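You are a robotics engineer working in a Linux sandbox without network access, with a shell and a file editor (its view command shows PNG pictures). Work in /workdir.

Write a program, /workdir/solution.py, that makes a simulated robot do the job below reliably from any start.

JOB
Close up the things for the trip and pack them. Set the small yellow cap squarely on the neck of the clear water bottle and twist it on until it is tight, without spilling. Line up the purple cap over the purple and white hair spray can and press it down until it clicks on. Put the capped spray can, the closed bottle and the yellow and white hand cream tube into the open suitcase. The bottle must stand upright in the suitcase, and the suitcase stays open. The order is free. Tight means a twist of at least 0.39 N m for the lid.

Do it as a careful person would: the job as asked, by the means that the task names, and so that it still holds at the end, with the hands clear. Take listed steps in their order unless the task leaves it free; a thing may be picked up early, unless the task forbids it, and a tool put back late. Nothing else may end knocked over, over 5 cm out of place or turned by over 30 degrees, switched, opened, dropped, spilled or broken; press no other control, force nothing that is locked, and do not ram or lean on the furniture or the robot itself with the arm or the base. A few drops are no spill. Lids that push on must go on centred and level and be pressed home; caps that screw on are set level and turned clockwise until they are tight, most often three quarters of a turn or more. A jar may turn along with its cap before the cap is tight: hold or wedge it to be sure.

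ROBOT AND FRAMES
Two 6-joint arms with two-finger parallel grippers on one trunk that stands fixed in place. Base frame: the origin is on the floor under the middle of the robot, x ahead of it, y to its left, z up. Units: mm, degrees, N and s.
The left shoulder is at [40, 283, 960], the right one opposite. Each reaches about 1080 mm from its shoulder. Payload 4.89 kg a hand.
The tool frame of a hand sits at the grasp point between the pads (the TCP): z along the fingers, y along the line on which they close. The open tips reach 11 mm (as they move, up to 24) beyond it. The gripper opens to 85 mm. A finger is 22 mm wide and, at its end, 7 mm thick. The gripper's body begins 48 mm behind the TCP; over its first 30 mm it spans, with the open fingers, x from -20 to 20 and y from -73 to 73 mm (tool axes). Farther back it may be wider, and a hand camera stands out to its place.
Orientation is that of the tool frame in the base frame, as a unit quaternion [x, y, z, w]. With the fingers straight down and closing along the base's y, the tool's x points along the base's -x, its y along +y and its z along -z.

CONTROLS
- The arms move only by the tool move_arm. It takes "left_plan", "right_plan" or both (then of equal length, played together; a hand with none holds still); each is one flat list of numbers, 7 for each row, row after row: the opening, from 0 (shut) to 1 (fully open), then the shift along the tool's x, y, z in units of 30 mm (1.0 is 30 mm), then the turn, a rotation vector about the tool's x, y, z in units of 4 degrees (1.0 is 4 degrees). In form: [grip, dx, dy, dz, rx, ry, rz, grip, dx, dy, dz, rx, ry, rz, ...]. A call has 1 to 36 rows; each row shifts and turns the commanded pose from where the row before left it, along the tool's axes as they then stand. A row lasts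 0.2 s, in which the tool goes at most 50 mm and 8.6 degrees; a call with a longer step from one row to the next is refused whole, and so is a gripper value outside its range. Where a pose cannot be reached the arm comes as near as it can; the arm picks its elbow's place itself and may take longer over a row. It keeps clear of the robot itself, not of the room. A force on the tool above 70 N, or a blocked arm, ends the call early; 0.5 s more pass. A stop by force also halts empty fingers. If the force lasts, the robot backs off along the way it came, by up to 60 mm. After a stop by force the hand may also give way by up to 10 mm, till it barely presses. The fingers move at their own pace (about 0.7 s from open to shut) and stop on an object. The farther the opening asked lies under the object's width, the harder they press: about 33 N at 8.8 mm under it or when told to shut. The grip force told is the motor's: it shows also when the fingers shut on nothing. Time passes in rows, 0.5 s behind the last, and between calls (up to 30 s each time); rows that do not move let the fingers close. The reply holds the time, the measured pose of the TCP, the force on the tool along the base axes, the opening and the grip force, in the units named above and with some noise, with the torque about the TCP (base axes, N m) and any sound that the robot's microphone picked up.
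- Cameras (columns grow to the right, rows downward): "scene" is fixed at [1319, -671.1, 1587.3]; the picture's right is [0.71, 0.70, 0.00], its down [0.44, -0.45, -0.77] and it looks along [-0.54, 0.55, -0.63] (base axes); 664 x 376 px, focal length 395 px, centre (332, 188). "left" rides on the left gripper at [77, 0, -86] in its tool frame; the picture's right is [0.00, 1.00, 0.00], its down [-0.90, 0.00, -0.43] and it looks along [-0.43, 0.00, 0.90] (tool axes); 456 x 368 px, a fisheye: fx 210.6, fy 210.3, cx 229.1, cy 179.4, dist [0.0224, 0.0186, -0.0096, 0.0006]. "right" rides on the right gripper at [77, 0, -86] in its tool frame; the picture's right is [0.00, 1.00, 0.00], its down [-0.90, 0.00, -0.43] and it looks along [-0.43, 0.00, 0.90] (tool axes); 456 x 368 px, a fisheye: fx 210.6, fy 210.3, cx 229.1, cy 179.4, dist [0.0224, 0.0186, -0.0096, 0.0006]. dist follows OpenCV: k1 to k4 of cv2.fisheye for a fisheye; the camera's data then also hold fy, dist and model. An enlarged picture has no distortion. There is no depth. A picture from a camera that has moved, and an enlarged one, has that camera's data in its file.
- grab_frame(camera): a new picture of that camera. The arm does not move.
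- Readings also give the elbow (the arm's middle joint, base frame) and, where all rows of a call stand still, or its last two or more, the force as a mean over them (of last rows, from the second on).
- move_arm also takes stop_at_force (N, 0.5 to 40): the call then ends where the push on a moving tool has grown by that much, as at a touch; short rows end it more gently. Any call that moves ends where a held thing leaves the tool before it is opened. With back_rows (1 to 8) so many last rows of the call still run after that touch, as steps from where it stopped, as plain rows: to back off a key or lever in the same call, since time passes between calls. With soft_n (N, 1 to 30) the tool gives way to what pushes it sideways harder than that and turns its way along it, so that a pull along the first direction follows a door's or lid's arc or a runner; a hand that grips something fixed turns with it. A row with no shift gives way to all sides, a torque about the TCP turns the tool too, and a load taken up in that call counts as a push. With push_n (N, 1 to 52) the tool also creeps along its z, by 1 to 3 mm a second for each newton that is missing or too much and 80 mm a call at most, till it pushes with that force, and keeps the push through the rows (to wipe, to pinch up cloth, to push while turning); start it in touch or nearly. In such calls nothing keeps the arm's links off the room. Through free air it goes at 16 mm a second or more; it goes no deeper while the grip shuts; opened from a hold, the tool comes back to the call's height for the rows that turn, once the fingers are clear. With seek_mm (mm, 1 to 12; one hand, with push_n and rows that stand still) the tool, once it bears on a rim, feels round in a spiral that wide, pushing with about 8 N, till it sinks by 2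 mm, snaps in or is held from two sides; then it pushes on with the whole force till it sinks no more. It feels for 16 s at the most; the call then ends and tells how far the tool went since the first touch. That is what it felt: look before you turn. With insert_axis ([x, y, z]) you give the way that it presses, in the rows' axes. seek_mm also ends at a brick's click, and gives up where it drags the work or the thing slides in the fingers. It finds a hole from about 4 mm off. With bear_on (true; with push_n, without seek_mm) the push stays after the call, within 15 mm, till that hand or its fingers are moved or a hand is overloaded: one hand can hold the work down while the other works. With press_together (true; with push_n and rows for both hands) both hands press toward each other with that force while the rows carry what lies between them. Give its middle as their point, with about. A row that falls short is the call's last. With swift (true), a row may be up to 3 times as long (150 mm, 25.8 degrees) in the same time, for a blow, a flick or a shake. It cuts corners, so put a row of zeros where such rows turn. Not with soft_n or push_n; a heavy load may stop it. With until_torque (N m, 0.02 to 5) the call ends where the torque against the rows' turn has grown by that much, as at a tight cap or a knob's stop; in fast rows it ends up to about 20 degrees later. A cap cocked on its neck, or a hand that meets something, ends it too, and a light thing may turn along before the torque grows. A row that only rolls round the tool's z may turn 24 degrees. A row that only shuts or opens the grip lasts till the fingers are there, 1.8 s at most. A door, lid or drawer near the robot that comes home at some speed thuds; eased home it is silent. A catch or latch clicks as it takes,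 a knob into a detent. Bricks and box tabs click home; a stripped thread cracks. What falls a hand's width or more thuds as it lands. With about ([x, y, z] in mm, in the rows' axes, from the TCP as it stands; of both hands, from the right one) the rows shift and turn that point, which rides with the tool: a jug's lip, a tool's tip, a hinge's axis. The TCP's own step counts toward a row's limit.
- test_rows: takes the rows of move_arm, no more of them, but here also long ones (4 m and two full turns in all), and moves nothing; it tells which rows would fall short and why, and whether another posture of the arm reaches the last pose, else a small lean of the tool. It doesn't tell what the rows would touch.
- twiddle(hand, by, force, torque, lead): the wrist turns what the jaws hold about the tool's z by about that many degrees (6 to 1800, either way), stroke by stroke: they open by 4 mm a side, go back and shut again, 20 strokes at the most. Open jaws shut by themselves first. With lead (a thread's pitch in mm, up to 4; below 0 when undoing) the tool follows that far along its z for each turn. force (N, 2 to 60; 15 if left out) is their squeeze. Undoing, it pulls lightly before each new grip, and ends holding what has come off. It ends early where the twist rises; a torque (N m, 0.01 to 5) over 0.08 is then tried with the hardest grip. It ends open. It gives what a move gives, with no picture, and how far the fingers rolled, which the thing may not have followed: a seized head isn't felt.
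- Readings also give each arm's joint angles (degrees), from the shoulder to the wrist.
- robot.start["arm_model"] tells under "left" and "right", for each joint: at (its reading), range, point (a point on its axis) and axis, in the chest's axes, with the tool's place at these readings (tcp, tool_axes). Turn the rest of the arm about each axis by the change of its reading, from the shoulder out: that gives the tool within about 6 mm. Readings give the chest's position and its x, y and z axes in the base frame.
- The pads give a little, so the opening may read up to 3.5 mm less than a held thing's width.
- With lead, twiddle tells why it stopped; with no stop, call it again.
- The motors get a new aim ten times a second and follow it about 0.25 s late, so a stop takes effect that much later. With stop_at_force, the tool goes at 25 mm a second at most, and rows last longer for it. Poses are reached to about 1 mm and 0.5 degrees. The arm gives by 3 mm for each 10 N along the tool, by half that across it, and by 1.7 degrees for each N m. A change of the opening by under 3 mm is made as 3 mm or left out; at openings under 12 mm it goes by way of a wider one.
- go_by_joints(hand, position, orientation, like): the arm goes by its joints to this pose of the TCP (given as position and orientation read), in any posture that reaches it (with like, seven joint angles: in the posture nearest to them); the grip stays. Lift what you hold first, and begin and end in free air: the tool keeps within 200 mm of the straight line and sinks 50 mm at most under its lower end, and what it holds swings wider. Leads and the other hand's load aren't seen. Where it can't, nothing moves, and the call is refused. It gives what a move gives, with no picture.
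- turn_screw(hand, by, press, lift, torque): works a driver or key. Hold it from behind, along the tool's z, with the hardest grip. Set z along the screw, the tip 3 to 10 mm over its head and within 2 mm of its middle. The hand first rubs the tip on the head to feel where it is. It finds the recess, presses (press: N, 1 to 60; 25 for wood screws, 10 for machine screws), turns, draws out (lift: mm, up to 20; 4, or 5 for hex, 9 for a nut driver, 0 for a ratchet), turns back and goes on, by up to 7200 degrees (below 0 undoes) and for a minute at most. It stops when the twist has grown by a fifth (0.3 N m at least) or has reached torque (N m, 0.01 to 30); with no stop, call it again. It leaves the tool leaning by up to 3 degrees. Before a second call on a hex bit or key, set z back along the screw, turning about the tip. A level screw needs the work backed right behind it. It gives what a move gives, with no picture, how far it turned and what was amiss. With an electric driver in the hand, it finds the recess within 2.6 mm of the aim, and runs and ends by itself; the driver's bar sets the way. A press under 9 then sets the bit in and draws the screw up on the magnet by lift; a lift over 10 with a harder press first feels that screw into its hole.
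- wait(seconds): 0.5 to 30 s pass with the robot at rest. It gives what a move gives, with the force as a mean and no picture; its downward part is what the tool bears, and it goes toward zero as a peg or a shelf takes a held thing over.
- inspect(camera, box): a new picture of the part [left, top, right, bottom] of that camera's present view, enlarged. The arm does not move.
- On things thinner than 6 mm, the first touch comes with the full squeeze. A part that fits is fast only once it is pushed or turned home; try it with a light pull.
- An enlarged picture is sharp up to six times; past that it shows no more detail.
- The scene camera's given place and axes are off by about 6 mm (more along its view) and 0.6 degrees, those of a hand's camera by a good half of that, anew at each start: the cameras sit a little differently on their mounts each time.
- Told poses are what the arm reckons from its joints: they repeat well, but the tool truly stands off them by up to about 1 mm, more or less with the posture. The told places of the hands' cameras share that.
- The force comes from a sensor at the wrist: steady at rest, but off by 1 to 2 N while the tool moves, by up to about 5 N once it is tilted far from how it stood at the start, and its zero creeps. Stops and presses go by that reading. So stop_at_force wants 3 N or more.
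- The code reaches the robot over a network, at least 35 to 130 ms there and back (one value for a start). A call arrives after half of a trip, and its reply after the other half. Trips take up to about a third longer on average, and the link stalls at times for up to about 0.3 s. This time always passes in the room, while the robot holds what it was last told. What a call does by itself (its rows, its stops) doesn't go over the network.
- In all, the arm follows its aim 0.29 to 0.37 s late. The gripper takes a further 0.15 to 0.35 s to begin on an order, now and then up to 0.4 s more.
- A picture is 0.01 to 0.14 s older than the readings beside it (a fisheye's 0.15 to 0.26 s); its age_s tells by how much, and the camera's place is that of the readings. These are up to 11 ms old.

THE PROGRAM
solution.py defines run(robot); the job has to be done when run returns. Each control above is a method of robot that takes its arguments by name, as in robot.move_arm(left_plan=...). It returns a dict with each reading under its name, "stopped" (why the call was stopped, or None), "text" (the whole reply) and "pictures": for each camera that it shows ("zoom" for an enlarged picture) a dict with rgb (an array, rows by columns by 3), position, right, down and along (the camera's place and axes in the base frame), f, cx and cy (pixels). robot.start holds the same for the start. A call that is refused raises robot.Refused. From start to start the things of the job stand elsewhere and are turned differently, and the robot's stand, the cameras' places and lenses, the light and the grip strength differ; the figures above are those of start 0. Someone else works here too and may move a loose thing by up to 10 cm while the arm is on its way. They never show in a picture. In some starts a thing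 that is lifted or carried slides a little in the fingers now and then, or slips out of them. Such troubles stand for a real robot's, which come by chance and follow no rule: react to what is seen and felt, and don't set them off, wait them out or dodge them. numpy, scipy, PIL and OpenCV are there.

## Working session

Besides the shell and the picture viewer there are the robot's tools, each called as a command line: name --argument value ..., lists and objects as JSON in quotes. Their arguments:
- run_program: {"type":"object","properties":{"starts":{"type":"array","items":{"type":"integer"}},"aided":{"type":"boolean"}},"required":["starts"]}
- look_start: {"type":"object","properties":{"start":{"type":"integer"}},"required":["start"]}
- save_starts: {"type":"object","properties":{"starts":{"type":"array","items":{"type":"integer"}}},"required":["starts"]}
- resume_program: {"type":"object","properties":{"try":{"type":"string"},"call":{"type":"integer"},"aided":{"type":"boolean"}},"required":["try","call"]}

Start 0 reads:
time: 0.0
left_position: [517.2, 217.0, 1186.3]
left_orientation: [0.0, 1.0, 0.0, 0.001]
left_contact_force: [0.0, 0.0, 0.0]
left_ft_torque: [0.0, 0.0, 0.0]
left_gripper_width: 85.1
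left_grip_force: 0.1
left_joint angles: [8.4, -1.1, 0.0, 84.8, 83.8, 90.0, 8.4]
left_elbow: [51.1, 413.9, 1385.2]
right_position: [524.4, -198.8, 1175.1]
right_orientation: [0.0, 1.0, 0.0, 0.0]
right_contact_force: [0.0, 0.0, 0.0]
right_ft_torque: [0.0, 0.0, 0.0]
right_gripper_width: 85.1
right_grip_force: 0.0
right_joint angles: [10.4, 0.8, 0.0, 84.5, 85.3, 90.0, 10.4]
right_elbow: [65.0, -411.9, 1385.1]
chest position: [-0.4, 0.1, 960.1]
chest axes: [[1.0, 0.0, 0.0], [0.0, 1.0, 0.0], [0.0, 0.0, 1.0]]
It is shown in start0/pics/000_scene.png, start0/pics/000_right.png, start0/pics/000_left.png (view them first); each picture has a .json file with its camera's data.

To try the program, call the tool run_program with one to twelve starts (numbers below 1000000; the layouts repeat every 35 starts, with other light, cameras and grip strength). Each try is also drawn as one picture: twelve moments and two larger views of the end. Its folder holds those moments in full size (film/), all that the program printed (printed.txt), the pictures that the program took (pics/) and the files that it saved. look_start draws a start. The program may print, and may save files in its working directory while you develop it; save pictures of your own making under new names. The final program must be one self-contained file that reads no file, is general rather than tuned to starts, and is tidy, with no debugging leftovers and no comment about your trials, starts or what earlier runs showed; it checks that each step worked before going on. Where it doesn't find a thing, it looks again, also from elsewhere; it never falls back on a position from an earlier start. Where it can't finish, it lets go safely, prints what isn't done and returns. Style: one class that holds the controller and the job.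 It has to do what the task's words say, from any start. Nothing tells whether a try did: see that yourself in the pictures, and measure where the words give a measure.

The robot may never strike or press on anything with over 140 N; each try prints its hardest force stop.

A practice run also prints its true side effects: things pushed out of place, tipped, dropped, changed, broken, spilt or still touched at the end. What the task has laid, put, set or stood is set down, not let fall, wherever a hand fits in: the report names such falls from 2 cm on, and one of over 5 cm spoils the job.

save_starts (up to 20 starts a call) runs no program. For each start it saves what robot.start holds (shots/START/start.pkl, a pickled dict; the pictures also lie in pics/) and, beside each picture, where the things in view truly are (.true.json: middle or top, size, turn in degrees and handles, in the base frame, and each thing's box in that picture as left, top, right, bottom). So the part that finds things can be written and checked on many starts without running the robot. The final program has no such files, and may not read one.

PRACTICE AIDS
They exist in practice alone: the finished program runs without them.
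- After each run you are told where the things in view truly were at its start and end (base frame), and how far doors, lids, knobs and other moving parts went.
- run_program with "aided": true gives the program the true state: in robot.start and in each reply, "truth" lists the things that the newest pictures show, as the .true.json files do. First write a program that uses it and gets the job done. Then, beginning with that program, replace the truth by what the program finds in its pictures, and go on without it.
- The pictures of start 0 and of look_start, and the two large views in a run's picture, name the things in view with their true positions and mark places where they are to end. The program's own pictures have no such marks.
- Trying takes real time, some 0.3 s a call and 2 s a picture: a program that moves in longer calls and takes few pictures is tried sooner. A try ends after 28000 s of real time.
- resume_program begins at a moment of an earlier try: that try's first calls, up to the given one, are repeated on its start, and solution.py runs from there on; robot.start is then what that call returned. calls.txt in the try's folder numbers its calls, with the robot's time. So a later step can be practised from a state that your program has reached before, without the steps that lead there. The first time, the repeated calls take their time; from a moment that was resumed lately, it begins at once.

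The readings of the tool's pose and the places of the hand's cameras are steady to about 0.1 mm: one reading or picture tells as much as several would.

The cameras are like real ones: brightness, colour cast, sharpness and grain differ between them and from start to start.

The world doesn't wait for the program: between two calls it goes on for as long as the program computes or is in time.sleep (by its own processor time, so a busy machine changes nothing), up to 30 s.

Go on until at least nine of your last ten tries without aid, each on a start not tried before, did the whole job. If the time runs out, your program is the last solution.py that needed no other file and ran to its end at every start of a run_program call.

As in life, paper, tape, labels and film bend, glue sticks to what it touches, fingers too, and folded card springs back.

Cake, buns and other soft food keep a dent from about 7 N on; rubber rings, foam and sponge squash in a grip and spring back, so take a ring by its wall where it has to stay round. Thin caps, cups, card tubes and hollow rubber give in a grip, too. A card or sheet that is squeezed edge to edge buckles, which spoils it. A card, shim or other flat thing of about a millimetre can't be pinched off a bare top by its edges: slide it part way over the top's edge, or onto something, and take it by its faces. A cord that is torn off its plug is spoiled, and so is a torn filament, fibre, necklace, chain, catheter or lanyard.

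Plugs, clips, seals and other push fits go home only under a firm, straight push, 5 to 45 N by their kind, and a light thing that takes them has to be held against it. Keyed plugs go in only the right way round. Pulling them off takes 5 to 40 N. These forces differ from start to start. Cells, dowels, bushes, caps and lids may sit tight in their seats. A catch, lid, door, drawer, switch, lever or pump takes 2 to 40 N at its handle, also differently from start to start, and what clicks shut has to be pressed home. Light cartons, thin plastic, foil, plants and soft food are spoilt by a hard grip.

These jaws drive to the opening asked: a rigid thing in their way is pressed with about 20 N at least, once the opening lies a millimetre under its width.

```bash
cd /workdir; ls -laR . | head -50; cat start0/pics/*.json; nproc; free -g; python3 -V; pip list 2>/dev/null | head -50
```

```text
.:
total 16
drwxr-xr-x  4 agent agent 4096 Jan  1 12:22 .
drwxr-xr-x 22 root  root  4096 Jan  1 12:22 ..
drwxr-xr-x  2 agent agent 4096 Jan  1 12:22 pics
drwxr-xr-x  3 agent agent 4096 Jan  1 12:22 start0

./pics:
total 8
drwxr-xr-x 2 agent agent 4096 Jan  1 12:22 .
drwxr-xr-x 4 agent agent 4096 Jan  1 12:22 ..

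./start0:
total 12
drwxr-xr-x 3 agent agent 4096 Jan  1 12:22 .
drwxr-xr-x 4 agent agent 4096 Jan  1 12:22 ..
drwxr-xr-x 2 agent agent 4096 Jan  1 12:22 pics

./start0/pics:
total 1028
drwxr-xr-x 2 agent agent   4096 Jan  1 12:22 .
drwxr-xr-x 3 agent agent   4096 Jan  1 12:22 ..
-rw-r--r-- 1 agent agent    271 Jan  1  1970 000_left.json
-rw-r--r-- 1 agent agent 250050 Jan  1  1970 000_left.png
-rw-r--r-- 1 agent agent    271 Jan  1  1970 000_right.json
-rw-r--r-- 1 agent agent 275342 Jan  1  1970 000_right.png
-rw-r--r-- 1 agent agent    196 Jan  1  1970 000_scene.json
-rw-r--r-- 1 agent agent 498936 Jan  1  1970 000_scene.png
{"position": [440.2, 217.2, 1272.0], "right": [0.0005, 1.0, -0.0001], "down": [0.9024, -0.0004, 0.4309], "along": [0.4309, -0.0003, -0.9024], "f": 210.6, "cx": 229.1, "cy": 179.4, "fy": 210.3, "dist": [0.0224, 0.0186, -0.0096, 0.0006], "model": "fisheye", "age_s": 0.213}{"position": [446.5, -198.7, 1261.4], "right": [0.0006, 1.0, -0.0009], "down": [0.9032, -0.0001, 0.4294], "along": [0.4294, -0.0011, -0.9032], "f": 210.6, "cx": 229.1, "cy": 179.4, "fy": 210.3, "dist": [0.0224, 0.0186, -0.0096, 0.0006], "model": "fisheye", "age_s": 0.18}{"position": [1319.0, -671.1, 1587.3], "right": [0.7132, 0.701, 0.0], "down": [0.4445, -0.4522, -0.7733], "along": [-0.5421, 0.5515, -0.6341], "f": 395.1, "cx": 332.0, "cy": 188.0, "age_s": 0.074}2
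               total        used        free      shared  buff/cache   available
Mem:               3           0           3           0           0           3
Swap:              0           0           0
Python 3.13.15
```

View /workdir/start0/pics/000_scene.png

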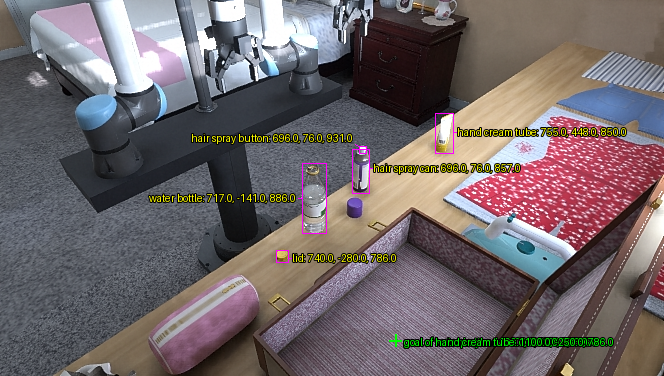

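View /workdir/start0/pics/000_right.png

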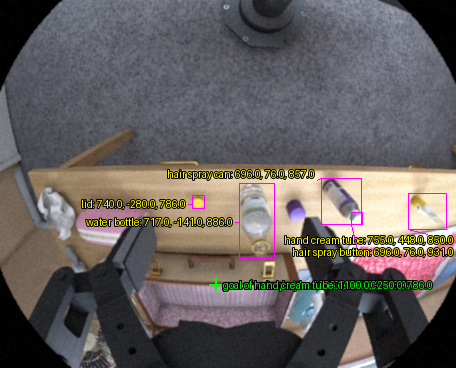

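View /workdir/start0/pics/000_left.png

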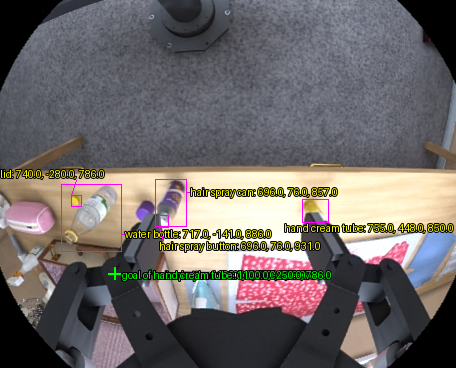

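save_starts --starts '[0,1,2,3,4,5,6,7,8,9,10,11,12,13,14,15,16,17,18,19]'

```text
shots/0: start.pkl, pics/000_scene.true.json, pics/000_right.true.json, pics/000_left.true.json
shots/1: start.pkl, pics/000_scene.true.json, pics/000_right.true.json, pics/000_left.true.json
shots/2: start.pkl, pics/000_scene.true.json, pics/000_right.true.json, pics/000_left.true.json
shots/3: start.pkl, pics/000_scene.true.json, pics/000_right.true.json, pics/000_left.true.json
shots/4: start.pkl, pics/000_scene.true.json, pics/000_right.true.json, pics/000_left.true.json
shots/5: start.pkl, pics/000_scene.true.json, pics/000_right.true.json, pics/000_left.true.json
shots/6: start.pkl, pics/000_scene.true.json, pics/000_right.true.json, pics/000_left.true.json
shots/7: start.pkl, pics/000_scene.true.json, pics/000_right.true.json, pics/000_left.true.json
shots/8: start.pkl, pics/000_scene.true.json, pics/000_right.true.json, pics/000_left.true.json
shots/9: start.pkl, pics/000_scene.true.json, pics/000_right.true.json, pics/000_left.true.json
shots/10: start.pkl, pics/000_scene.true.json, pics/000_right.true.json, pics/000_left.true.json
shots/11: start.pkl, pics/000_scene.true.json, pics/000_right.true.json, pics/000_left.true.json
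shots/12: start.pkl, pics/000_scene.true.json, pics/000_right.true.json, pics/000_left.true.json
shots/13: start.pkl, pics/000_scene.true.json, pics/000_right.true.json, pics/000_left.true.json
shots/14: start.pkl, pics/000_scene.true.json, pics/000_right.true.json, pics/000_left.true.json
shots/15: start.pkl, pics/000_scene.true.json, pics/000_right.true.json, pics/000_left.true.json
shots/16: start.pkl, pics/000_scene.true.json, pics/000_right.true.json, pics/000_left.true.json
shots/17: start.pkl, pics/000_scene.true.json, pics/000_right.true.json, pics/000_left.true.json
shots/18: start.pkl, pics/000_scene.true.json, pics/000_right.true.json, pics/000_left.true.json
shots/19: start.pkl, pics/000_scene.true.json, pics/000_right.true.json, pics/000_left.true.json
```

look_start --start 1

```text
time: 0.0
left_position: [564.9, 215.0, 1128.4]
left_orientation: [0.0, 1.0, 0.0, 0.001]
left_contact_force: [0.0, 0.0, 0.0]
left_ft_torque: [0.0, 0.0, 0.0]
left_gripper_width: 85.1
left_grip_force: 0.0
left_joint angles: [7.9, 4.8, 0.0, 87.1, 92.1, 90.0, 7.9]
left_elbow: [93.9, 408.0, 1383.1]
right_position: [512.0, -228.9, 1165.2]
right_orientation: [0.0, 1.0, 0.0, 0.0]
right_contact_force: [0.0, 0.0, 0.0]
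right_ft_torque: [0.0, 0.0, 0.0]
right_gripper_width: 85.1
right_grip_force: 0.1
right_joint angles: [7.1, -2.6, 0.0, 89.3, 86.7, 90.0, 7.1]
right_elbow: [40.2, -414.9, 1385.1]
chest position: [-0.1, -0.1, 960.1]
chest axes: [[1.0, 0.0, 0.0], [0.0, 1.0, 0.0], [0.0, 0.0, 1.0]]
pictures: runs/002_start1/pics/000_scene.png, runs/002_start1/pics/000_right.png, runs/002_start1/pics/000_left.png
```

save_starts --starts '[20,21,22,23,24,25,26,27,28,29,30,31,32,33,34,35,36,37,38,39]'

```text
shots/20: start.pkl, pics/000_scene.true.json, pics/000_right.true.json, pics/000_left.true.json
shots/21: start.pkl, pics/000_scene.true.json, pics/000_right.true.json, pics/000_left.true.json
shots/22: start.pkl, pics/000_scene.true.json, pics/000_right.true.json, pics/000_left.true.json
shots/23: start.pkl, pics/000_scene.true.json, pics/000_right.true.json, pics/000_left.true.json
shots/24: start.pkl, pics/000_scene.true.json, pics/000_right.true.json, pics/000_left.true.json
shots/25: start.pkl, pics/000_scene.true.json, pics/000_right.true.json, pics/000_left.true.json
shots/26: start.pkl, pics/000_scene.true.json, pics/000_right.true.json, pics/000_left.true.json
shots/27: start.pkl, pics/000_scene.true.json, pics/000_right.true.json, pics/000_left.true.json
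shots/28: start.pkl, pics/000_scene.true.json, pics/000_right.true.json, pics/000_left.true.json
shots/29: start.pkl, pics/000_scene.true.json, pics/000_right.true.json, pics/000_left.true.json
shots/30: start.pkl, pics/000_scene.true.json, pics/000_right.true.json, pics/000_left.true.json
shots/31: start.pkl, pics/000_scene.true.json, pics/000_right.true.json, pics/000_left.true.json
shots/32: start.pkl, pics/000_scene.true.json, pics/000_right.true.json, pics/000_left.true.json
shots/33: start.pkl, pics/000_scene.true.json, pics/000_right.true.json, pics/000_left.true.json
shots/34: start.pkl, pics/000_scene.true.json, pics/000_right.true.json, pics/000_left.true.json
shots/35: start.pkl, pics/000_scene.true.json, pics/000_right.true.json, pics/000_left.true.json
shots/36: start.pkl, pics/000_scene.true.json, pics/000_right.true.json, pics/000_left.true.json
shots/37: start.pkl, pics/000_scene.true.json, pics/000_right.true.json, pics/000_left.true.json
shots/38: start.pkl, pics/000_scene.true.json, pics/000_right.true.json, pics/000_left.true.json
shots/39: start.pkl, pics/000_scene.true.json, pics/000_right.true.json, pics/000_left.true.json
```

```bash
cd /workdir; cat shots/0/pics/000_scene.true.json; echo; ls shots/0 shots/0/pics; python3 -c "
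import pickle
s=pickle.load(open('shots/0/start.pkl','rb'))
for k,v in s.items():
    if k!='pictures': print(k,v)
for k,v in s['pictures'].items(): print(k,{a:(b if a!='rgb' else b.shape) for a,b in v.items()})
"; python3 -c "import cv2,scipy,numpy;print(cv2.__version__,scipy.__version__,numpy.__version__)"; python3 -c "import matplotlib"; python3 -c "import sklearn"; python3 -c "import torch"; which gcc g++
```

```text
{"time_s": 0.0, "things": [{"name": "water bottle", "centre": [717.0, -141.0, 886.0], "size": [64.0, 64.0, 213.0], "yaw": 151.0, "tilt": 0, "foot_top_z": [780.0, 993.0], "box": [302, 163, 326, 233]}, {"name": "hair spray can", "centre": [696.0, 76.0, 857.0], "size": [48.0, 48.0, 154.0], "yaw": -143.0, "tilt": 0, "foot_top_z": [780.0, 934.0], "box": [352, 149, 369, 193]}, {"name": "weekend case", "top": [1100.0, -250.0, 786.0], "size": [318.0, 488.0], "yaw": 0.0}, {"name": "hand cream tube", "centre": [755.0, 448.0, 850.0], "size": [62.0, 40.0, 140.0], "yaw": -97.0, "tilt": 0, "foot_top_z": [780.0, 920.0], "box": [435, 113, 453, 153]}, {"name": "hair spray button", "centre": [696.0, 76.0, 931.0], "handles": [[696.0, 76.0, 938.0]], "moves": "slides", "axis": [0.0, 0.0, -1.0], "now": -0.0, "shut_open": [0.0, 3.0], "box": [359, 146, 366, 153]}, {"name": "lid", "centre": [740.0, -280.0, 786.0], "size": [32.0, 32.0, 13.0], "yaw": 0.0, "tilt": 0, "foot_top_z": [780.0, 793.0], "box": [276, 250, 288, 262]}]}
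shots/0:
pics
start.pkl

shots/0/pics:
000_left.json
000_left.png
000_left.true.json
000_right.json
000_right.png
000_right.true.json
000_scene.json
000_scene.png
000_scene.true.json
stopped None
text time: 0.0
left_position: [517.2, 217.0, 1186.3]
left_orientation: [0.0, 1.0, 0.0, 0.001]
left_contact_force: [0.0, 0.0, 0.0]
left_ft_torque: [0.0, 0.0, 0.0]
left_gripper_width: 85.1
left_grip_force: 0.1
left_joint angles: [8.4, -1.1, 0.0, 84.8, 83.8, 90.0, 8.4]
left_elbow: [51.1, 413.9, 1385.2]
right_position: [524.4, -198.8, 1175.1]
right_orientation: [0.0, 1.0, 0.0, 0.0]
right_contact_force: [0.0, 0.0, 0.0]
right_ft_torque: [0.0, 0.0, 0.0]
right_gripper_width: 85.1
right_grip_force: 0.0
right_joint angles: [10.4, 0.8, 0.0, 84.5, 85.3, 90.0, 10.4]
right_elbow: [65.0, -411.9, 1385.1]
chest position: [-0.4, 0.1, 960.1]
chest axes: [[1.0, 0.0, 0.0], [0.0, 1.0, 0.0], [0.0, 0.0, 1.0]]
time 0.0
left_position [517.2, 217.0, 1186.3]
left_orientation [0.0, 1.0, 0.0, 0.001]
left_contact_force [0.0, 0.0, 0.0]
left_ft_torque [0.0, 0.0, 0.0]
left_gripper_width 85.1
left_grip_force 0.1
left_joint angles [8.4, -1.1, 0.0, 84.8, 83.8, 90.0, 8.4]
left_elbow [51.1, 413.9, 1385.2]
right_position [524.4, -198.8, 1175.1]
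right_orientation [0.0, 1.0, 0.0, 0.0]
right_contact_force [0.0, 0.0, 0.0]
right_ft_torque [0.0, 0.0, 0.0]
right_gripper_width 85.1
right_grip_force 0.0
right_joint angles [10.4, 0.8, 0.0, 84.5, 85.3, 90.0, 10.4]
right_elbow [65.0, -411.9, 1385.1]
chest position [-0.4, 0.1, 960.1]
chest axes [[1.0, 0.0, 0.0], [0.0, 1.0, 0.0], [0.0, 0.0, 1.0]]
arm_model {'left': {'at': [8.42, -1.09, 0.0, 84.76, 83.76, 90.03, 8.42], 'range': [[-170.0, 170.0], [-95.0, 112.0], [0.0, 0.0], [2.0, 164.0], [-66.0, 273.0], [-170.0, 170.0], [-175.0, 175.0]], 'point': [[60.0, 420.0, 0.0], [39.8, 283.5, 0.0], [39.8, 283.5, 0.0], [51.0, 414.3, 424.9], [436.4, 357.2, 468.2], [417.8, 231.6, 468.2], [516.9, 217.0, 368.4]], 'axis': [[0.0, 0.0, -1.0], [0.1464, 0.9892, 0.0], [0.0, 0.0, 0.0], [0.1464, 0.9892, 0.0], [-0.1464, -0.9892, 0.0], [0.9892, -0.1464, 0.0017], [-0.0017, -0.0003, 1.0]], 'slides': [False, False, False, False, False, False, False], 'tcp': [517.1, 217.0, 226.3], 'tool_axes': [[-1.0, 0.0, -0.0017], [0.0, 1.0, 0.0003], [0.0017, 0.0003, -1.0]]}, 'right': {'at': [10.41, 0.83, 0.0, 84.49, 85.31, 90.01, 10.41], 'range': [[-170.0, 170.0], [-95.0, 112.0], [0.0, 0.0], [2.0, 164.0], [-66.0, 273.0], [-170.0, 170.0], [-175.0, 175.0]], 'point': [[60.0, -420.0, 0.0], [35.1, -284.3, 0.0], [35.1, -284.3, 0.0], [64.8, -412.0, 425.0], [449.1, -341.4, 456.9], [426.1, -216.5, 456.9], [524.5, -198.5, 356.9]], 'axis': [[0.0, 0.0, 1.0], [-0.1806, 0.9836, 0.0], [0.0, 0.0, 0.0], [-0.1806, 0.9836, 0.0], [0.1806, -0.9836, 0.0], [-0.9836, -0.1806, 0.0002], [-0.0001, -0.0002, -1.0]], 'slides': [False, False, False, False, False, False, False], 'tcp': [524.4, -198.5, 214.9], 'tool_axes': [[-1.0, 0.0, 0.0001], [0.0, 1.0, -0.0002], [-0.0001, -0.0002, -1.0]]}}
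scene {'position': array([1319. , -671.1, 1587.3]), 'right': array([0.7132, 0.701 , 0.    ]), 'down': array([ 0.4445, -0.4522, -0.7733]), 'along': array([-0.5421,  0.5515, -0.6341]), 'f': 395.1, 'cx': 332.0, 'cy': 188.0, 'age_s': 0.074, 'rgb': (376, 664, 3)}
right {'position': array([ 446.5, -198.7, 1261.4]), 'right': array([ 6.e-04,  1.e+00, -9.e-04]), 'down': array([ 9.032e-01, -1.000e-04,  4.294e-01]), 'along': array([ 0.4294, -0.0011, -0.9032]), 'f': 210.6, 'cx': 229.1, 'cy': 179.4, 'fy': 210.3, 'dist': array([ 0.0224,  0.0186, -0.0096,  0.0006]), 'model': 'fisheye', 'age_s': 0.18, 'rgb': (368, 456, 3)}
left {'position': array([ 440.2,  217.2, 1272. ]), 'right': array([ 5.e-04,  1.e+00, -1.e-04]), 'down': array([ 9.024e-01, -4.000e-04,  4.309e-01]), 'along': array([ 4.309e-01, -3.000e-04, -9.024e-01]), 'f': 210.6, 'cx': 229.1, 'cy': 179.4, 'fy': 210.3, 'dist': array([ 0.0224,  0.0186, -0.0096,  0.0006]), 'model': 'fisheye', 'age_s': 0.213, 'rgb': (368, 456, 3)}
4.12.0 1.16.1 2.3.5Traceback (most recent call last):
  File "<string>", line 1, in <module>
    import matplotlib
ModuleNotFoundError: No module named 'matplotlib'
Traceback (most recent call last):
  File "<string>", line 1, in <module>
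    import sklearn
ModuleNotFoundError: No module named 'sklearn'
Traceback (most recent call last):
  File "<string>", line 1, in <module>
    import torch
ModuleNotFoundError: No module named 'torch'
which: no gcc in (/usr/local/sbin:/usr/local/bin:/usr/sbin:/usr/bin:/sbin:/bin)
which: no g++ in (/usr/local/sbin:/usr/local/bin:/usr/sbin:/usr/bin:/sbin:/bin)
```

```bash
cd /workdir; mkdir -p dev view; cat > dev/truth.py <<'E'
import json,pickle
for s in range(40):
    T={}
    for c in ['scene','left','right']:
        for t in json.load(open(f'shots/{s}/pics/000_{c}.true.json'))['things']: T.setdefault(t['name'],t)
    st=pickle.load(open(f'shots/{s}/start.pkl','rb'))
    o=f'{s:2d} '
    for n in ['water bottle','lid','hair spray can','hand cream tube','weekend case']:
        t=T.get(n)
        if t is None: o+=n+' none|';continue
        o+=f"{n[:6]} {[int(x) for x in t.get('centre',t.get('top'))]} {[int(x) for x in t['size']]} y{t['yaw']:.0f}| "
    print(o, [n for n in T if n not in ['water bottle','lid','hair spray can','hand cream tube','weekend case','hair spray button']])
for s in range(40):
    st=pickle.load(open(f'shots/{s}/start.pkl','rb'))
    p=st['pictures']['scene']
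    print(s,p['position'],p['along'],p['f'],st['left_position'],st['right_position'],st['chest position'],st['pictures']['left']['f'])
E
python3 dev/truth.py
cat > dev/mont.py <<'E'
import sys,cv2,numpy as np
out=sys.argv[1];cols=int(sys.argv[2]);sc=float(sys.argv[3]);fs=sys.argv[4:]
ims=[cv2.imread(f) for f in fs]
h=max(i.shape[0] for i in ims);w=max(i.shape[1] for i in ims)
rows=(len(ims)+cols-1)//cols
W,H=int(w*sc),int(h*sc)
M=np.zeros((rows*H,cols*W,3),np.uint8)
for k,(i,f) in enumerate(zip(ims,fs)):
    i=cv2.resize(i,None,fx=sc,fy=sc,interpolation=cv2.INTER_CUBIC if sc>1 else cv2.INTER_AREA)[:H,:W]
    cv2.putText(i,f[-32:],(2,12),0,0.4,(0,255,0),1)
    M[k//cols*H:k//cols*H+i.shape[0],k%cols*W:k%cols*W+i.shape[1]]=i
cv2.imwrite(out,M)
E
python3 dev/mont.py view/a.png 3 1 shots/{0,1,2,3,4,5,6,7,8,9,10,11}/pics/000_scene.png
```

```text
 0 water  [717, -141, 886] [64, 64, 213] y151| lid [740, -280, 786] [32, 32, 13] y0| hair s [696, 76, 857] [48, 48, 154] y-143| hand c [755, 448, 850] [62, 40, 140] y-97| weeken [1100, -250, 786] [318, 488] y0|  []
 1 water  [671, -195, 886] [64, 64, 213] y88| lid [690, -280, 786] [32, 32, 13] y0| hair s [692, 244, 857] [48, 48, 154] y71| hand c [757, 340, 850] [62, 40, 140] y-140| weeken [1050, -250, 786] [318, 488] y0|  []
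 2 water  [772, -223, 886] [64, 64, 213] y-51| lid none|hair s [637, -26, 857] [48, 48, 154] y-60| hand c [665, 378, 850] [62, 40, 140] y-69| weeken [1050, -200, 786] [318, 488] y0|  []
 3 water  [701, -104, 886] [64, 64, 213] y-124| lid none|hair s [908, 111, 857] [48, 48, 154] y51| hand c [744, 479, 850] [62, 40, 140] y-165| weeken [1100, -250, 786] [318, 488] y0|  []
 4 water  [631, -147, 886] [64, 64, 213] y178| lid [690, -280, 786] [32, 32, 13] y0| hair s [822, 227, 857] [48, 48, 154] y-165| hand c [638, 80, 850] [62, 40, 140] y-62| weeken [995, -280, 786] [318, 488] y179|  ['case lid']
 5 water  [732, -49, 886] [64, 64, 213] y107| lid [740, -230, 786] [32, 32, 13] y0| hair s [712, 114, 857] [48, 48, 154] y-82| hand c [681, 323, 850] [62, 40, 140] y-156| weeken [1100, -200, 786] [318, 488] y0|  []
 6 water  [777, -208, 886] [64, 64, 213] y-79| lid [690, -280, 786] [32, 32, 13] y0| hair s [686, 102, 857] [48, 48, 154] y-114| hand c [630, 421, 850] [62, 40, 140] y-170| weeken [1050, -250, 786] [318, 488] y0|  []
 7 water  [650, -138, 886] [64, 64, 213] y-123| lid [690, -230, 786] [32, 32, 13] y0| hair s [838, 205, 857] [48, 48, 154] y48| hand c [666, 296, 850] [62, 40, 140] y7| weeken [1038, -189, 786] [318, 488] y4|  ['right hasp', 'wash bag', 'left hasp']
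 8 water  [809, -286, 886] [64, 64, 213] y72| lid [740, -280, 786] [32, 32, 13] y0| hair s [683, -80, 857] [48, 48, 154] y40| hand c [781, 441, 850] [62, 40, 140] y-98| weeken [1100, -250, 786] [318, 488] y0|  ['right hasp', 'wash bag']
 9 water  [748, -209, 886] [64, 64, 213] y12| lid none|hair s [949, 142, 857] [48, 48, 154] y126| hand c [782, 184, 850] [62, 40, 140] y-159| weeken [1100, -250, 786] [318, 488] y0|  []
10 water  [700, -160, 886] [64, 64, 213] y157| lid [710, -20, 801] [48, 48, 43] y0| hair s [793, 238, 857] [48, 48, 154] y-28| hand c [855, 144, 850] [62, 40, 140] y79| weeken [1050, -250, 786] [318, 488] y0|  []
11 water  [717, -368, 886] [64, 64, 213] y-30| lid [640, -280, 786] [32, 32, 13] y0| hair s [854, 124, 857] [48, 48, 154] y108| hand c [771, 235, 850] [62, 40, 140] y-1| weeken [1000, -250, 786] [318, 488] y0|  ['right hasp', 'left hasp']
12 water  [719, -260, 886] [64, 64, 213] y-90| lid [660, 30, 801] [48, 48, 43] y0| hair s [763, 331, 857] [48, 48, 154] y-178| hand c [693, 249, 850] [62, 40, 140] y-4| weeken [1000, -200, 786] [318, 488] y0|  ['right hasp']
13 water  [660, -198, 886] [64, 64, 213] y82| lid [690, -280, 786] [32, 32, 13] y0| hair s [818, 207, 857] [48, 48, 154] y-67| hand c [820, 55, 850] [62, 40, 140] y-1| weeken [1050, -250, 786] [318, 488] y0|  []
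14 water  [773, -136, 886] [64, 64, 213] y59| lid none|hair s [842, 148, 857] [48, 48, 154] y-35| hand c [734, 447, 850] [62, 40, 140] y-37| weeken [1050, -200, 786] [318, 488] y0|  []
15 water  [651, -158, 886] [64, 64, 213] y-88| lid [660, -20, 801] [48, 48, 43] y0| hair s [821, 131, 857] [48, 48, 154] y118| hand c [706, 282, 850] [62, 40, 140] y44| weeken [1000, -250, 786] [318, 488] y0|  []
16 water  [706, -143, 886] [64, 64, 213] y47| lid [640, -280, 786] [32, 32, 13] y0| hair s [591, 79, 857] [48, 48, 154] y42| hand c [654, 325, 850] [62, 40, 140] y-30| weeken [1000, -250, 786] [318, 488] y0|  ['right hasp']
17 water  [635, -54, 886] [64, 64, 213] y8| lid none|hair s [652, 154, 857] [48, 48, 154] y-86| hand c [640, 299, 850] [62, 40, 140] y-19| weeken [1035, -261, 786] [318, 488] y-4|  []
18 water  [703, -317, 886] [64, 64, 213] y156| lid none|hair s [758, 353, 857] [48, 48, 154] y-80| hand c [815, 158, 850] [62, 40, 140] y29| weeken [1024, -178, 786] [318, 488] y2|  []
19 water  [688, -235, 886] [64, 64, 213] y-105| lid [690, -330, 786] [32, 32, 13] y0| hair s [907, 101, 857] [48, 48, 154] y27| hand c [644, 17, 850] [62, 40, 140] y-88| weeken [1050, -300, 786] [318, 488] y0|  ['right hasp', 'left hasp', 'wash bag']
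20 water  [728, -391, 886] [64, 64, 213] y-20| lid [640, -330, 786] [32, 32, 13] y0| hair s [766, -1, 857] [48, 48, 154] y39| hand c [709, 295, 850] [62, 40, 140] y47| weeken [1000, -300, 786] [318, 488] y0|  ['right hasp', 'wash bag']
21 water  [646, -200, 886] [64, 64, 213] y-30| lid [660, -20, 801] [48, 48, 43] y0| hair s [709, 277, 857] [48, 48, 154] y-60| hand c [655, 414, 850] [62, 40, 140] y-110| weeken [1000, -250, 786] [318, 488] y0|  []
22 water  [624, -173, 886] [64, 64, 213] y-128| lid [660, -20, 801] [48, 48, 43] y0| hair s [786, 77, 857] [48, 48, 154] y-46| hand c [640, 183, 850] [62, 40, 140] y-137| weeken [1000, -250, 786] [318, 488] y0|  ['right hasp', 'wash bag', 'left hasp']
23 water  [583, -137, 886] [64, 64, 213] y-117| lid [640, -230, 786] [32, 32, 13] y0| hair s [697, 226, 857] [48, 48, 154] y-42| hand c [798, 200, 850] [62, 40, 140] y154| weeken [1000, -200, 786] [318, 488] y0|  ['left hasp', 'right hasp']
24 water  [696, -170, 886] [64, 64, 213] y167| lid [690, -280, 786] [32, 32, 13] y0| hair s [858, 64, 857] [48, 48, 154] y-108| hand c [775, 333, 850] [62, 40, 140] y-30| weeken [1050, -250, 786] [318, 488] y0|  ['right hasp', 'wash bag', 'left hasp']
25 water  [812, -243, 886] [64, 64, 213] y25| lid [740, -230, 786] [32, 32, 13] y0| hair s [712, 316, 857] [48, 48, 154] y-162| hand c [907, 204, 850] [62, 40, 140] y32| weeken [1100, -200, 786] [318, 488] y0|  []
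26 water  [731, -362, 886] [64, 64, 213] y-44| lid [690, -280, 786] [32, 32, 13] y0| hair s [711, 61, 857] [48, 48, 154] y-43| hand c [750, 364, 850] [62, 40, 140] y126| weeken [1050, -250, 786] [318, 488] y0|  ['right hasp']
27 water  [811, -283, 886] [64, 64, 213] y-3| lid none|hair s [673, 199, 857] [48, 48, 154] y172| hand c [761, 204, 850] [62, 40, 140] y-30| weeken [1100, -250, 786] [318, 488] y0|  []
28 water  [685, -98, 886] [64, 64, 213] y4| lid none|hair s [731, 276, 857] [48, 48, 154] y12| hand c [646, 182, 850] [62, 40, 140] y39| weeken [1050, -250, 786] [318, 488] y0|  []
29 water  [767, -189, 886] [64, 64, 213] y-14| lid [690, -280, 786] [32, 32, 13] y0| hair s [623, -80, 857] [48, 48, 154] y58| hand c [762, 178, 850] [62, 40, 140] y-131| weeken [1050, -250, 786] [318, 488] y0|  ['right hasp', 'wash bag']
30 water  [765, -213, 886] [64, 64, 213] y83| lid [690, -230, 786] [32, 32, 13] y0| hair s [790, -15, 857] [48, 48, 154] y-64| hand c [663, 108, 850] [62, 40, 140] y-3| weeken [1050, -200, 786] [318, 488] y0|  []
31 water  [670, -141, 886] [64, 64, 213] y-48| lid [710, 30, 801] [48, 48, 43] y0| hair s [878, 99, 857] [48, 48, 154] y-14| hand c [908, 188, 850] [62, 40, 140] y116| weeken [1050, -200, 786] [318, 488] y0|  []
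32 water  [719, -73, 886] [64, 64, 213] y24| lid [640, -230, 786] [32, 32, 13] y0| hair s [774, 170, 857] [48, 48, 154] y110| hand c [572, 85, 850] [62, 40, 140] y87| weeken [1000, -200, 786] [318, 488] y0|  ['right hasp', 'wash bag']
33 water  [786, -82, 886] [64, 64, 213] y-94| lid none|hair s [717, 71, 857] [48, 48, 154] y-2| hand c [765, 357, 850] [62, 40, 140] y153| weeken [1050, -250, 786] [318, 488] y0|  []
34 water  [834, -31, 886] [64, 64, 213] y-6| lid none|hair s [919, 133, 857] [48, 48, 154] y-38| hand c [786, 298, 850] [62, 40, 140] y-156| weeken [1100, -200, 786] [318, 488] y0|  []
35 water  [717, -141, 886] [64, 64, 213] y151| lid [740, -280, 786] [32, 32, 13] y0| hair s [696, 76, 857] [48, 48, 154] y-143| hand c [755, 448, 850] [62, 40, 140] y-97| weeken [1100, -250, 786] [318, 488] y0|  ['right hasp', 'wash bag']
36 water  [671, -195, 886] [64, 64, 213] y88| lid [710, -20, 801] [48, 48, 43] y0| hair s [692, 244, 857] [48, 48, 154] y71| hand c [757, 340, 850] [62, 40, 140] y-140| weeken [1050, -250, 786] [318, 488] y0|  []
37 water  [772, -223, 886] [64, 64, 213] y-51| lid [710, 30, 801] [48, 48, 43] y0| hair s [637, -26, 857] [48, 48, 154] y-60| hand c [665, 378, 850] [62, 40, 140] y-69| weeken [1050, -200, 786] [318, 488] y0|  []
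38 water  [701, -104, 886] [64, 64, 213] y-124| lid [740, -280, 786] [32, 32, 13] y0| hair s [908, 111, 857] [48, 48, 154] y51| hand c [744, 479, 850] [62, 40, 140] y-165| weeken [1100, -250, 786] [318, 488] y0|  []
39 water  [631, -147, 886] [64, 64, 213] y178| lid [690, -280, 786] [32, 32, 13] y0| hair s [822, 227, 857] [48, 48, 154] y-165| hand c [638, 80, 850] [62, 40, 140] y-62| weeken [995, -280, 786] [318, 488] y179|  ['case lid']
0 [1319.  -671.1 1587.3] [-0.5421  0.5515 -0.6341] 395.1 [517.2, 217.0, 1186.3] [524.4, -198.8, 1175.1] [-0.4, 0.1, 960.1] 210.6
1 [ 611.5 -248.7 1914.3] [ 0.2027  0.1726 -0.9639] 516.5 [564.9, 215.0, 1128.4] [512.0, -228.9, 1165.2] [-0.1, -0.1, 960.1] 210.6
2 [  834.3 -1125.8  1660.8] [-0.0453  0.8136 -0.5797] 500.3 [441.2, 174.2, 1216.1] [548.2, -323.7, 1222.3] [-0.1, -0.1, 960.1] 210.6
3 [ 708.9  957.6 1278.1] [ 0.0213 -0.9284 -0.3711] 418.4 [526.6, 192.5, 1185.0] [510.6, -230.9, 1214.2] [0.0, 0.0, 959.9] 210.6
4 [ 592.7 -191.7 1932. ] [ 0.1164  0.1694 -0.9786] 475.2 [509.0, 234.8, 1206.9] [486.5, -278.4, 1189.8] [0.0, -0.1, 960.0] 210.6
5 [ 946.6 -812.3 1589.4] [-0.133   0.7181 -0.6831] 362.9 [489.5, 273.3, 1160.0] [511.4, -229.2, 1148.5] [-0.0, -0.1, 960.2] 210.6
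6 [  249.4 -1167.7  1355.1] [ 0.4144  0.8483 -0.3296] 516.5 [511.9, 229.1, 1214.8] [517.5, -216.6, 1170.8] [-0.0, -0.1, 959.9] 210.6
7 [8.0000e-01 5.0000e+00 1.5075e+03] [ 0.7269  0.0413 -0.6855] 297.4 [621.8, 343.2, 1127.1] [541.0, -252.4, 1139.5] [-0.1, 0.1, 960.1] 210.6
8 [1011.   846.3 1480.4] [-0.179  -0.8184 -0.5461] 384.3 [530.6, 179.6, 1186.2] [611.6, -324.3, 1145.4] [0.0, 0.2, 960.0] 210.6
9 [ 564.  -911.9 1504.2] [ 0.2052  0.768  -0.6067] 473.2 [515.1, 219.7, 1155.6] [479.7, -291.2, 1176.3] [-0.1, 0.1, 960.1] 210.6
10 [ 711.  -193.3 2261.2] [ 0.0529  0.1217 -0.9912] 516.5 [523.0, 202.2, 1127.6] [507.8, -239.2, 1225.7] [-0.2, -0.2, 960.1] 210.6
11 [ 1034.1 -1106.4  1745.6] [-0.2215  0.7485 -0.625 ] 478.4 [459.2, 118.5, 1227.8] [499.9, -253.8, 1160.8] [0.0, 0.1, 960.0] 210.6
12 [   2.5   -9.8 1511.6] [ 0.7546 -0.0839 -0.6508] 303.2 [543.6, 240.9, 1138.2] [502.8, -247.6, 1195.4] [-0.0, 0.1, 960.0] 210.6
13 [1046.7 -892.6 1468.7] [-0.2575  0.765  -0.5903] 378.6 [552.2, 223.4, 1156.2] [487.9, -275.3, 1133.3] [0.0, -0.0, 959.9] 210.6
14 [ 477.5 -700.6 1556.5] [ 0.2657  0.6596 -0.7031] 455.0 [438.8, 178.7, 1229.9] [496.0, -261.4, 1220.1] [-0.2, -0.1, 959.8] 210.6
15 [ 225.7 -593.1 1544.4] [ 0.5419  0.5237 -0.6573] 516.5 [537.0, 159.5, 1146.7] [511.9, -228.4, 1213.4] [-0.2, 0.0, 960.0] 210.6
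16 [1106.4 -727.  1585. ] [-0.3665  0.6253 -0.689 ] 343.8 [457.5, 124.6, 1202.0] [519.3, -310.6, 1210.5] [0.1, -0.0, 959.9] 210.6
17 [1240.8 -666.4 1617.6] [-0.5221  0.5065 -0.6862] 368.4 [489.9, 272.6, 1159.2] [430.5, -198.0, 1233.4] [0.2, 0.0, 960.1] 210.6
18 [  550.2 -1026.6  1782.7] [ 0.1222  0.7098 -0.6937] 516.5 [520.3, 208.9, 1175.0] [511.6, -228.9, 1206.8] [0.1, 0.0, 959.9] 210.6
19 [ 177.8  953.9 1290.5] [ 0.4459 -0.8681 -0.2183] 516.5 [380.0, 78.2, 1233.2] [601.5, -309.0, 1131.4] [0.1, 0.0, 960.0] 210.6
20 [ 712.1 -418.4 1901.7] [ 0.0072  0.3133 -0.9496] 435.8 [469.2, 68.7, 1191.7] [530.0, -441.0, 1169.5] [0.0, -0.1, 960.0] 210.6
21 [ 797.8 -829.7 1557.2] [-0.0952  0.7133 -0.6943] 355.0 [523.3, 200.2, 1153.3] [447.3, -158.0, 1223.0] [0.1, 0.1, 960.1] 210.6
22 [ 191.6  554.7 1190. ] [ 0.5725 -0.7816 -0.2475] 466.1 [611.6, 202.2, 1125.2] [571.7, -363.5, 1170.5] [0.1, 0.0, 960.1] 210.6
23 [ 425.2  761.4 1224.7] [ 0.2407 -0.9241 -0.2968] 516.5 [523.0, 201.6, 1162.8] [530.1, -182.2, 1148.0] [-0.0, 0.0, 960.0] 210.6
24 [ 644.5 -194.  1924.1] [ 0.0955  0.0603 -0.9936] 405.9 [447.7, 158.7, 1214.4] [620.6, -373.6, 1136.3] [0.1, -0.0, 960.0] 210.6
25 [1080.8 -725.  1623.4] [-0.2518  0.6543 -0.7131] 338.0 [513.2, 225.5, 1196.3] [528.4, -185.5, 1154.6] [0.2, 0.1, 959.9] 210.6
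26 [ 762.6 -919.7 1387.2] [-0.0242  0.822  -0.569 ] 410.6 [463.2, 99.6, 1196.6] [547.5, -368.8, 1200.9] [0.2, 0.0, 960.1] 210.6
27 [1160.4 -749.  1638.7] [-0.3441  0.6098 -0.714 ] 350.5 [533.8, 171.2, 1185.4] [482.1, -285.8, 1205.0] [-0.1, 0.0, 959.8] 210.6
28 [1238.1 -652.8 1600.5] [-0.5334  0.5165 -0.6699] 399.1 [520.3, 208.2, 1161.6] [455.6, -131.8, 1223.5] [0.1, 0.1, 960.0] 210.6
29 [1160.2 -809.6 1536.7] [-0.353   0.6821 -0.6405] 377.0 [460.8, 112.4, 1166.8] [532.4, -321.6, 1129.8] [0.2, 0.0, 960.1] 210.6
30 [ 737.6 -133.4 1955.5] [-0.0496 -0.0164 -0.9986] 306.1 [459.1, 118.9, 1205.9] [466.0, -311.4, 1149.5] [-0.0, 0.1, 960.0] 210.6
31 [ 468.1 -757.2 1578.1] [ 0.226   0.6785 -0.699 ] 491.9 [529.4, 183.7, 1148.0] [506.9, -238.3, 1206.3] [-0.1, -0.0, 960.1] 210.6
32 [ 618.4 -835.1 1557.4] [ 0.0754  0.7391 -0.6693] 418.6 [506.6, 239.0, 1221.7] [540.9, -257.6, 1184.9] [-0.0, 0.0, 960.0] 210.6
33 [ 164.4  602.8 1186.8] [ 0.6731 -0.7044 -0.2253] 471.5 [455.5, 130.7, 1232.8] [449.7, -150.7, 1219.5] [-0.1, -0.1, 959.8] 210.6
34 [ 778.8 -810.5 1579. ] [-0.0091  0.7361 -0.6768] 361.8 [503.8, 246.6, 1194.7] [456.7, -127.6, 1221.2] [0.1, -0.0, 959.9] 210.6
35 [ 1176.8 -1100.6  1719. ] [-0.2545  0.742  -0.6202] 500.7 [607.4, 240.8, 1145.2] [584.7, -344.4, 1170.7] [0.0, -0.0, 959.9] 210.6
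36 [1173.7 -716.  1586.2] [-0.3793  0.6023 -0.7024] 365.5 [522.0, 205.6, 1127.7] [512.4, -227.6, 1223.6] [-0.1, 0.1, 960.0] 210.6
37 [  709.  -1440.1  1906.6] [ 0.0419  0.7859 -0.6169] 516.5 [530.3, 181.5, 1145.7] [500.4, -321.5, 1168.2] [-0.0, 0.3, 959.9] 210.6
38 [ 427.1  399.6 1830.1] [ 0.2856 -0.3586 -0.8887] 444.7 [614.6, 329.7, 1148.4] [508.9, -235.3, 1160.3] [-0.0, -0.0, 960.0] 210.6
39 [  801.4 -1122.7  1791.3] [-0.0546  0.7139 -0.6981] 516.5 [555.9, 213.5, 1165.2] [489.4, -273.9, 1141.6] [0.0, 0.1, 960.1] 210.6
```

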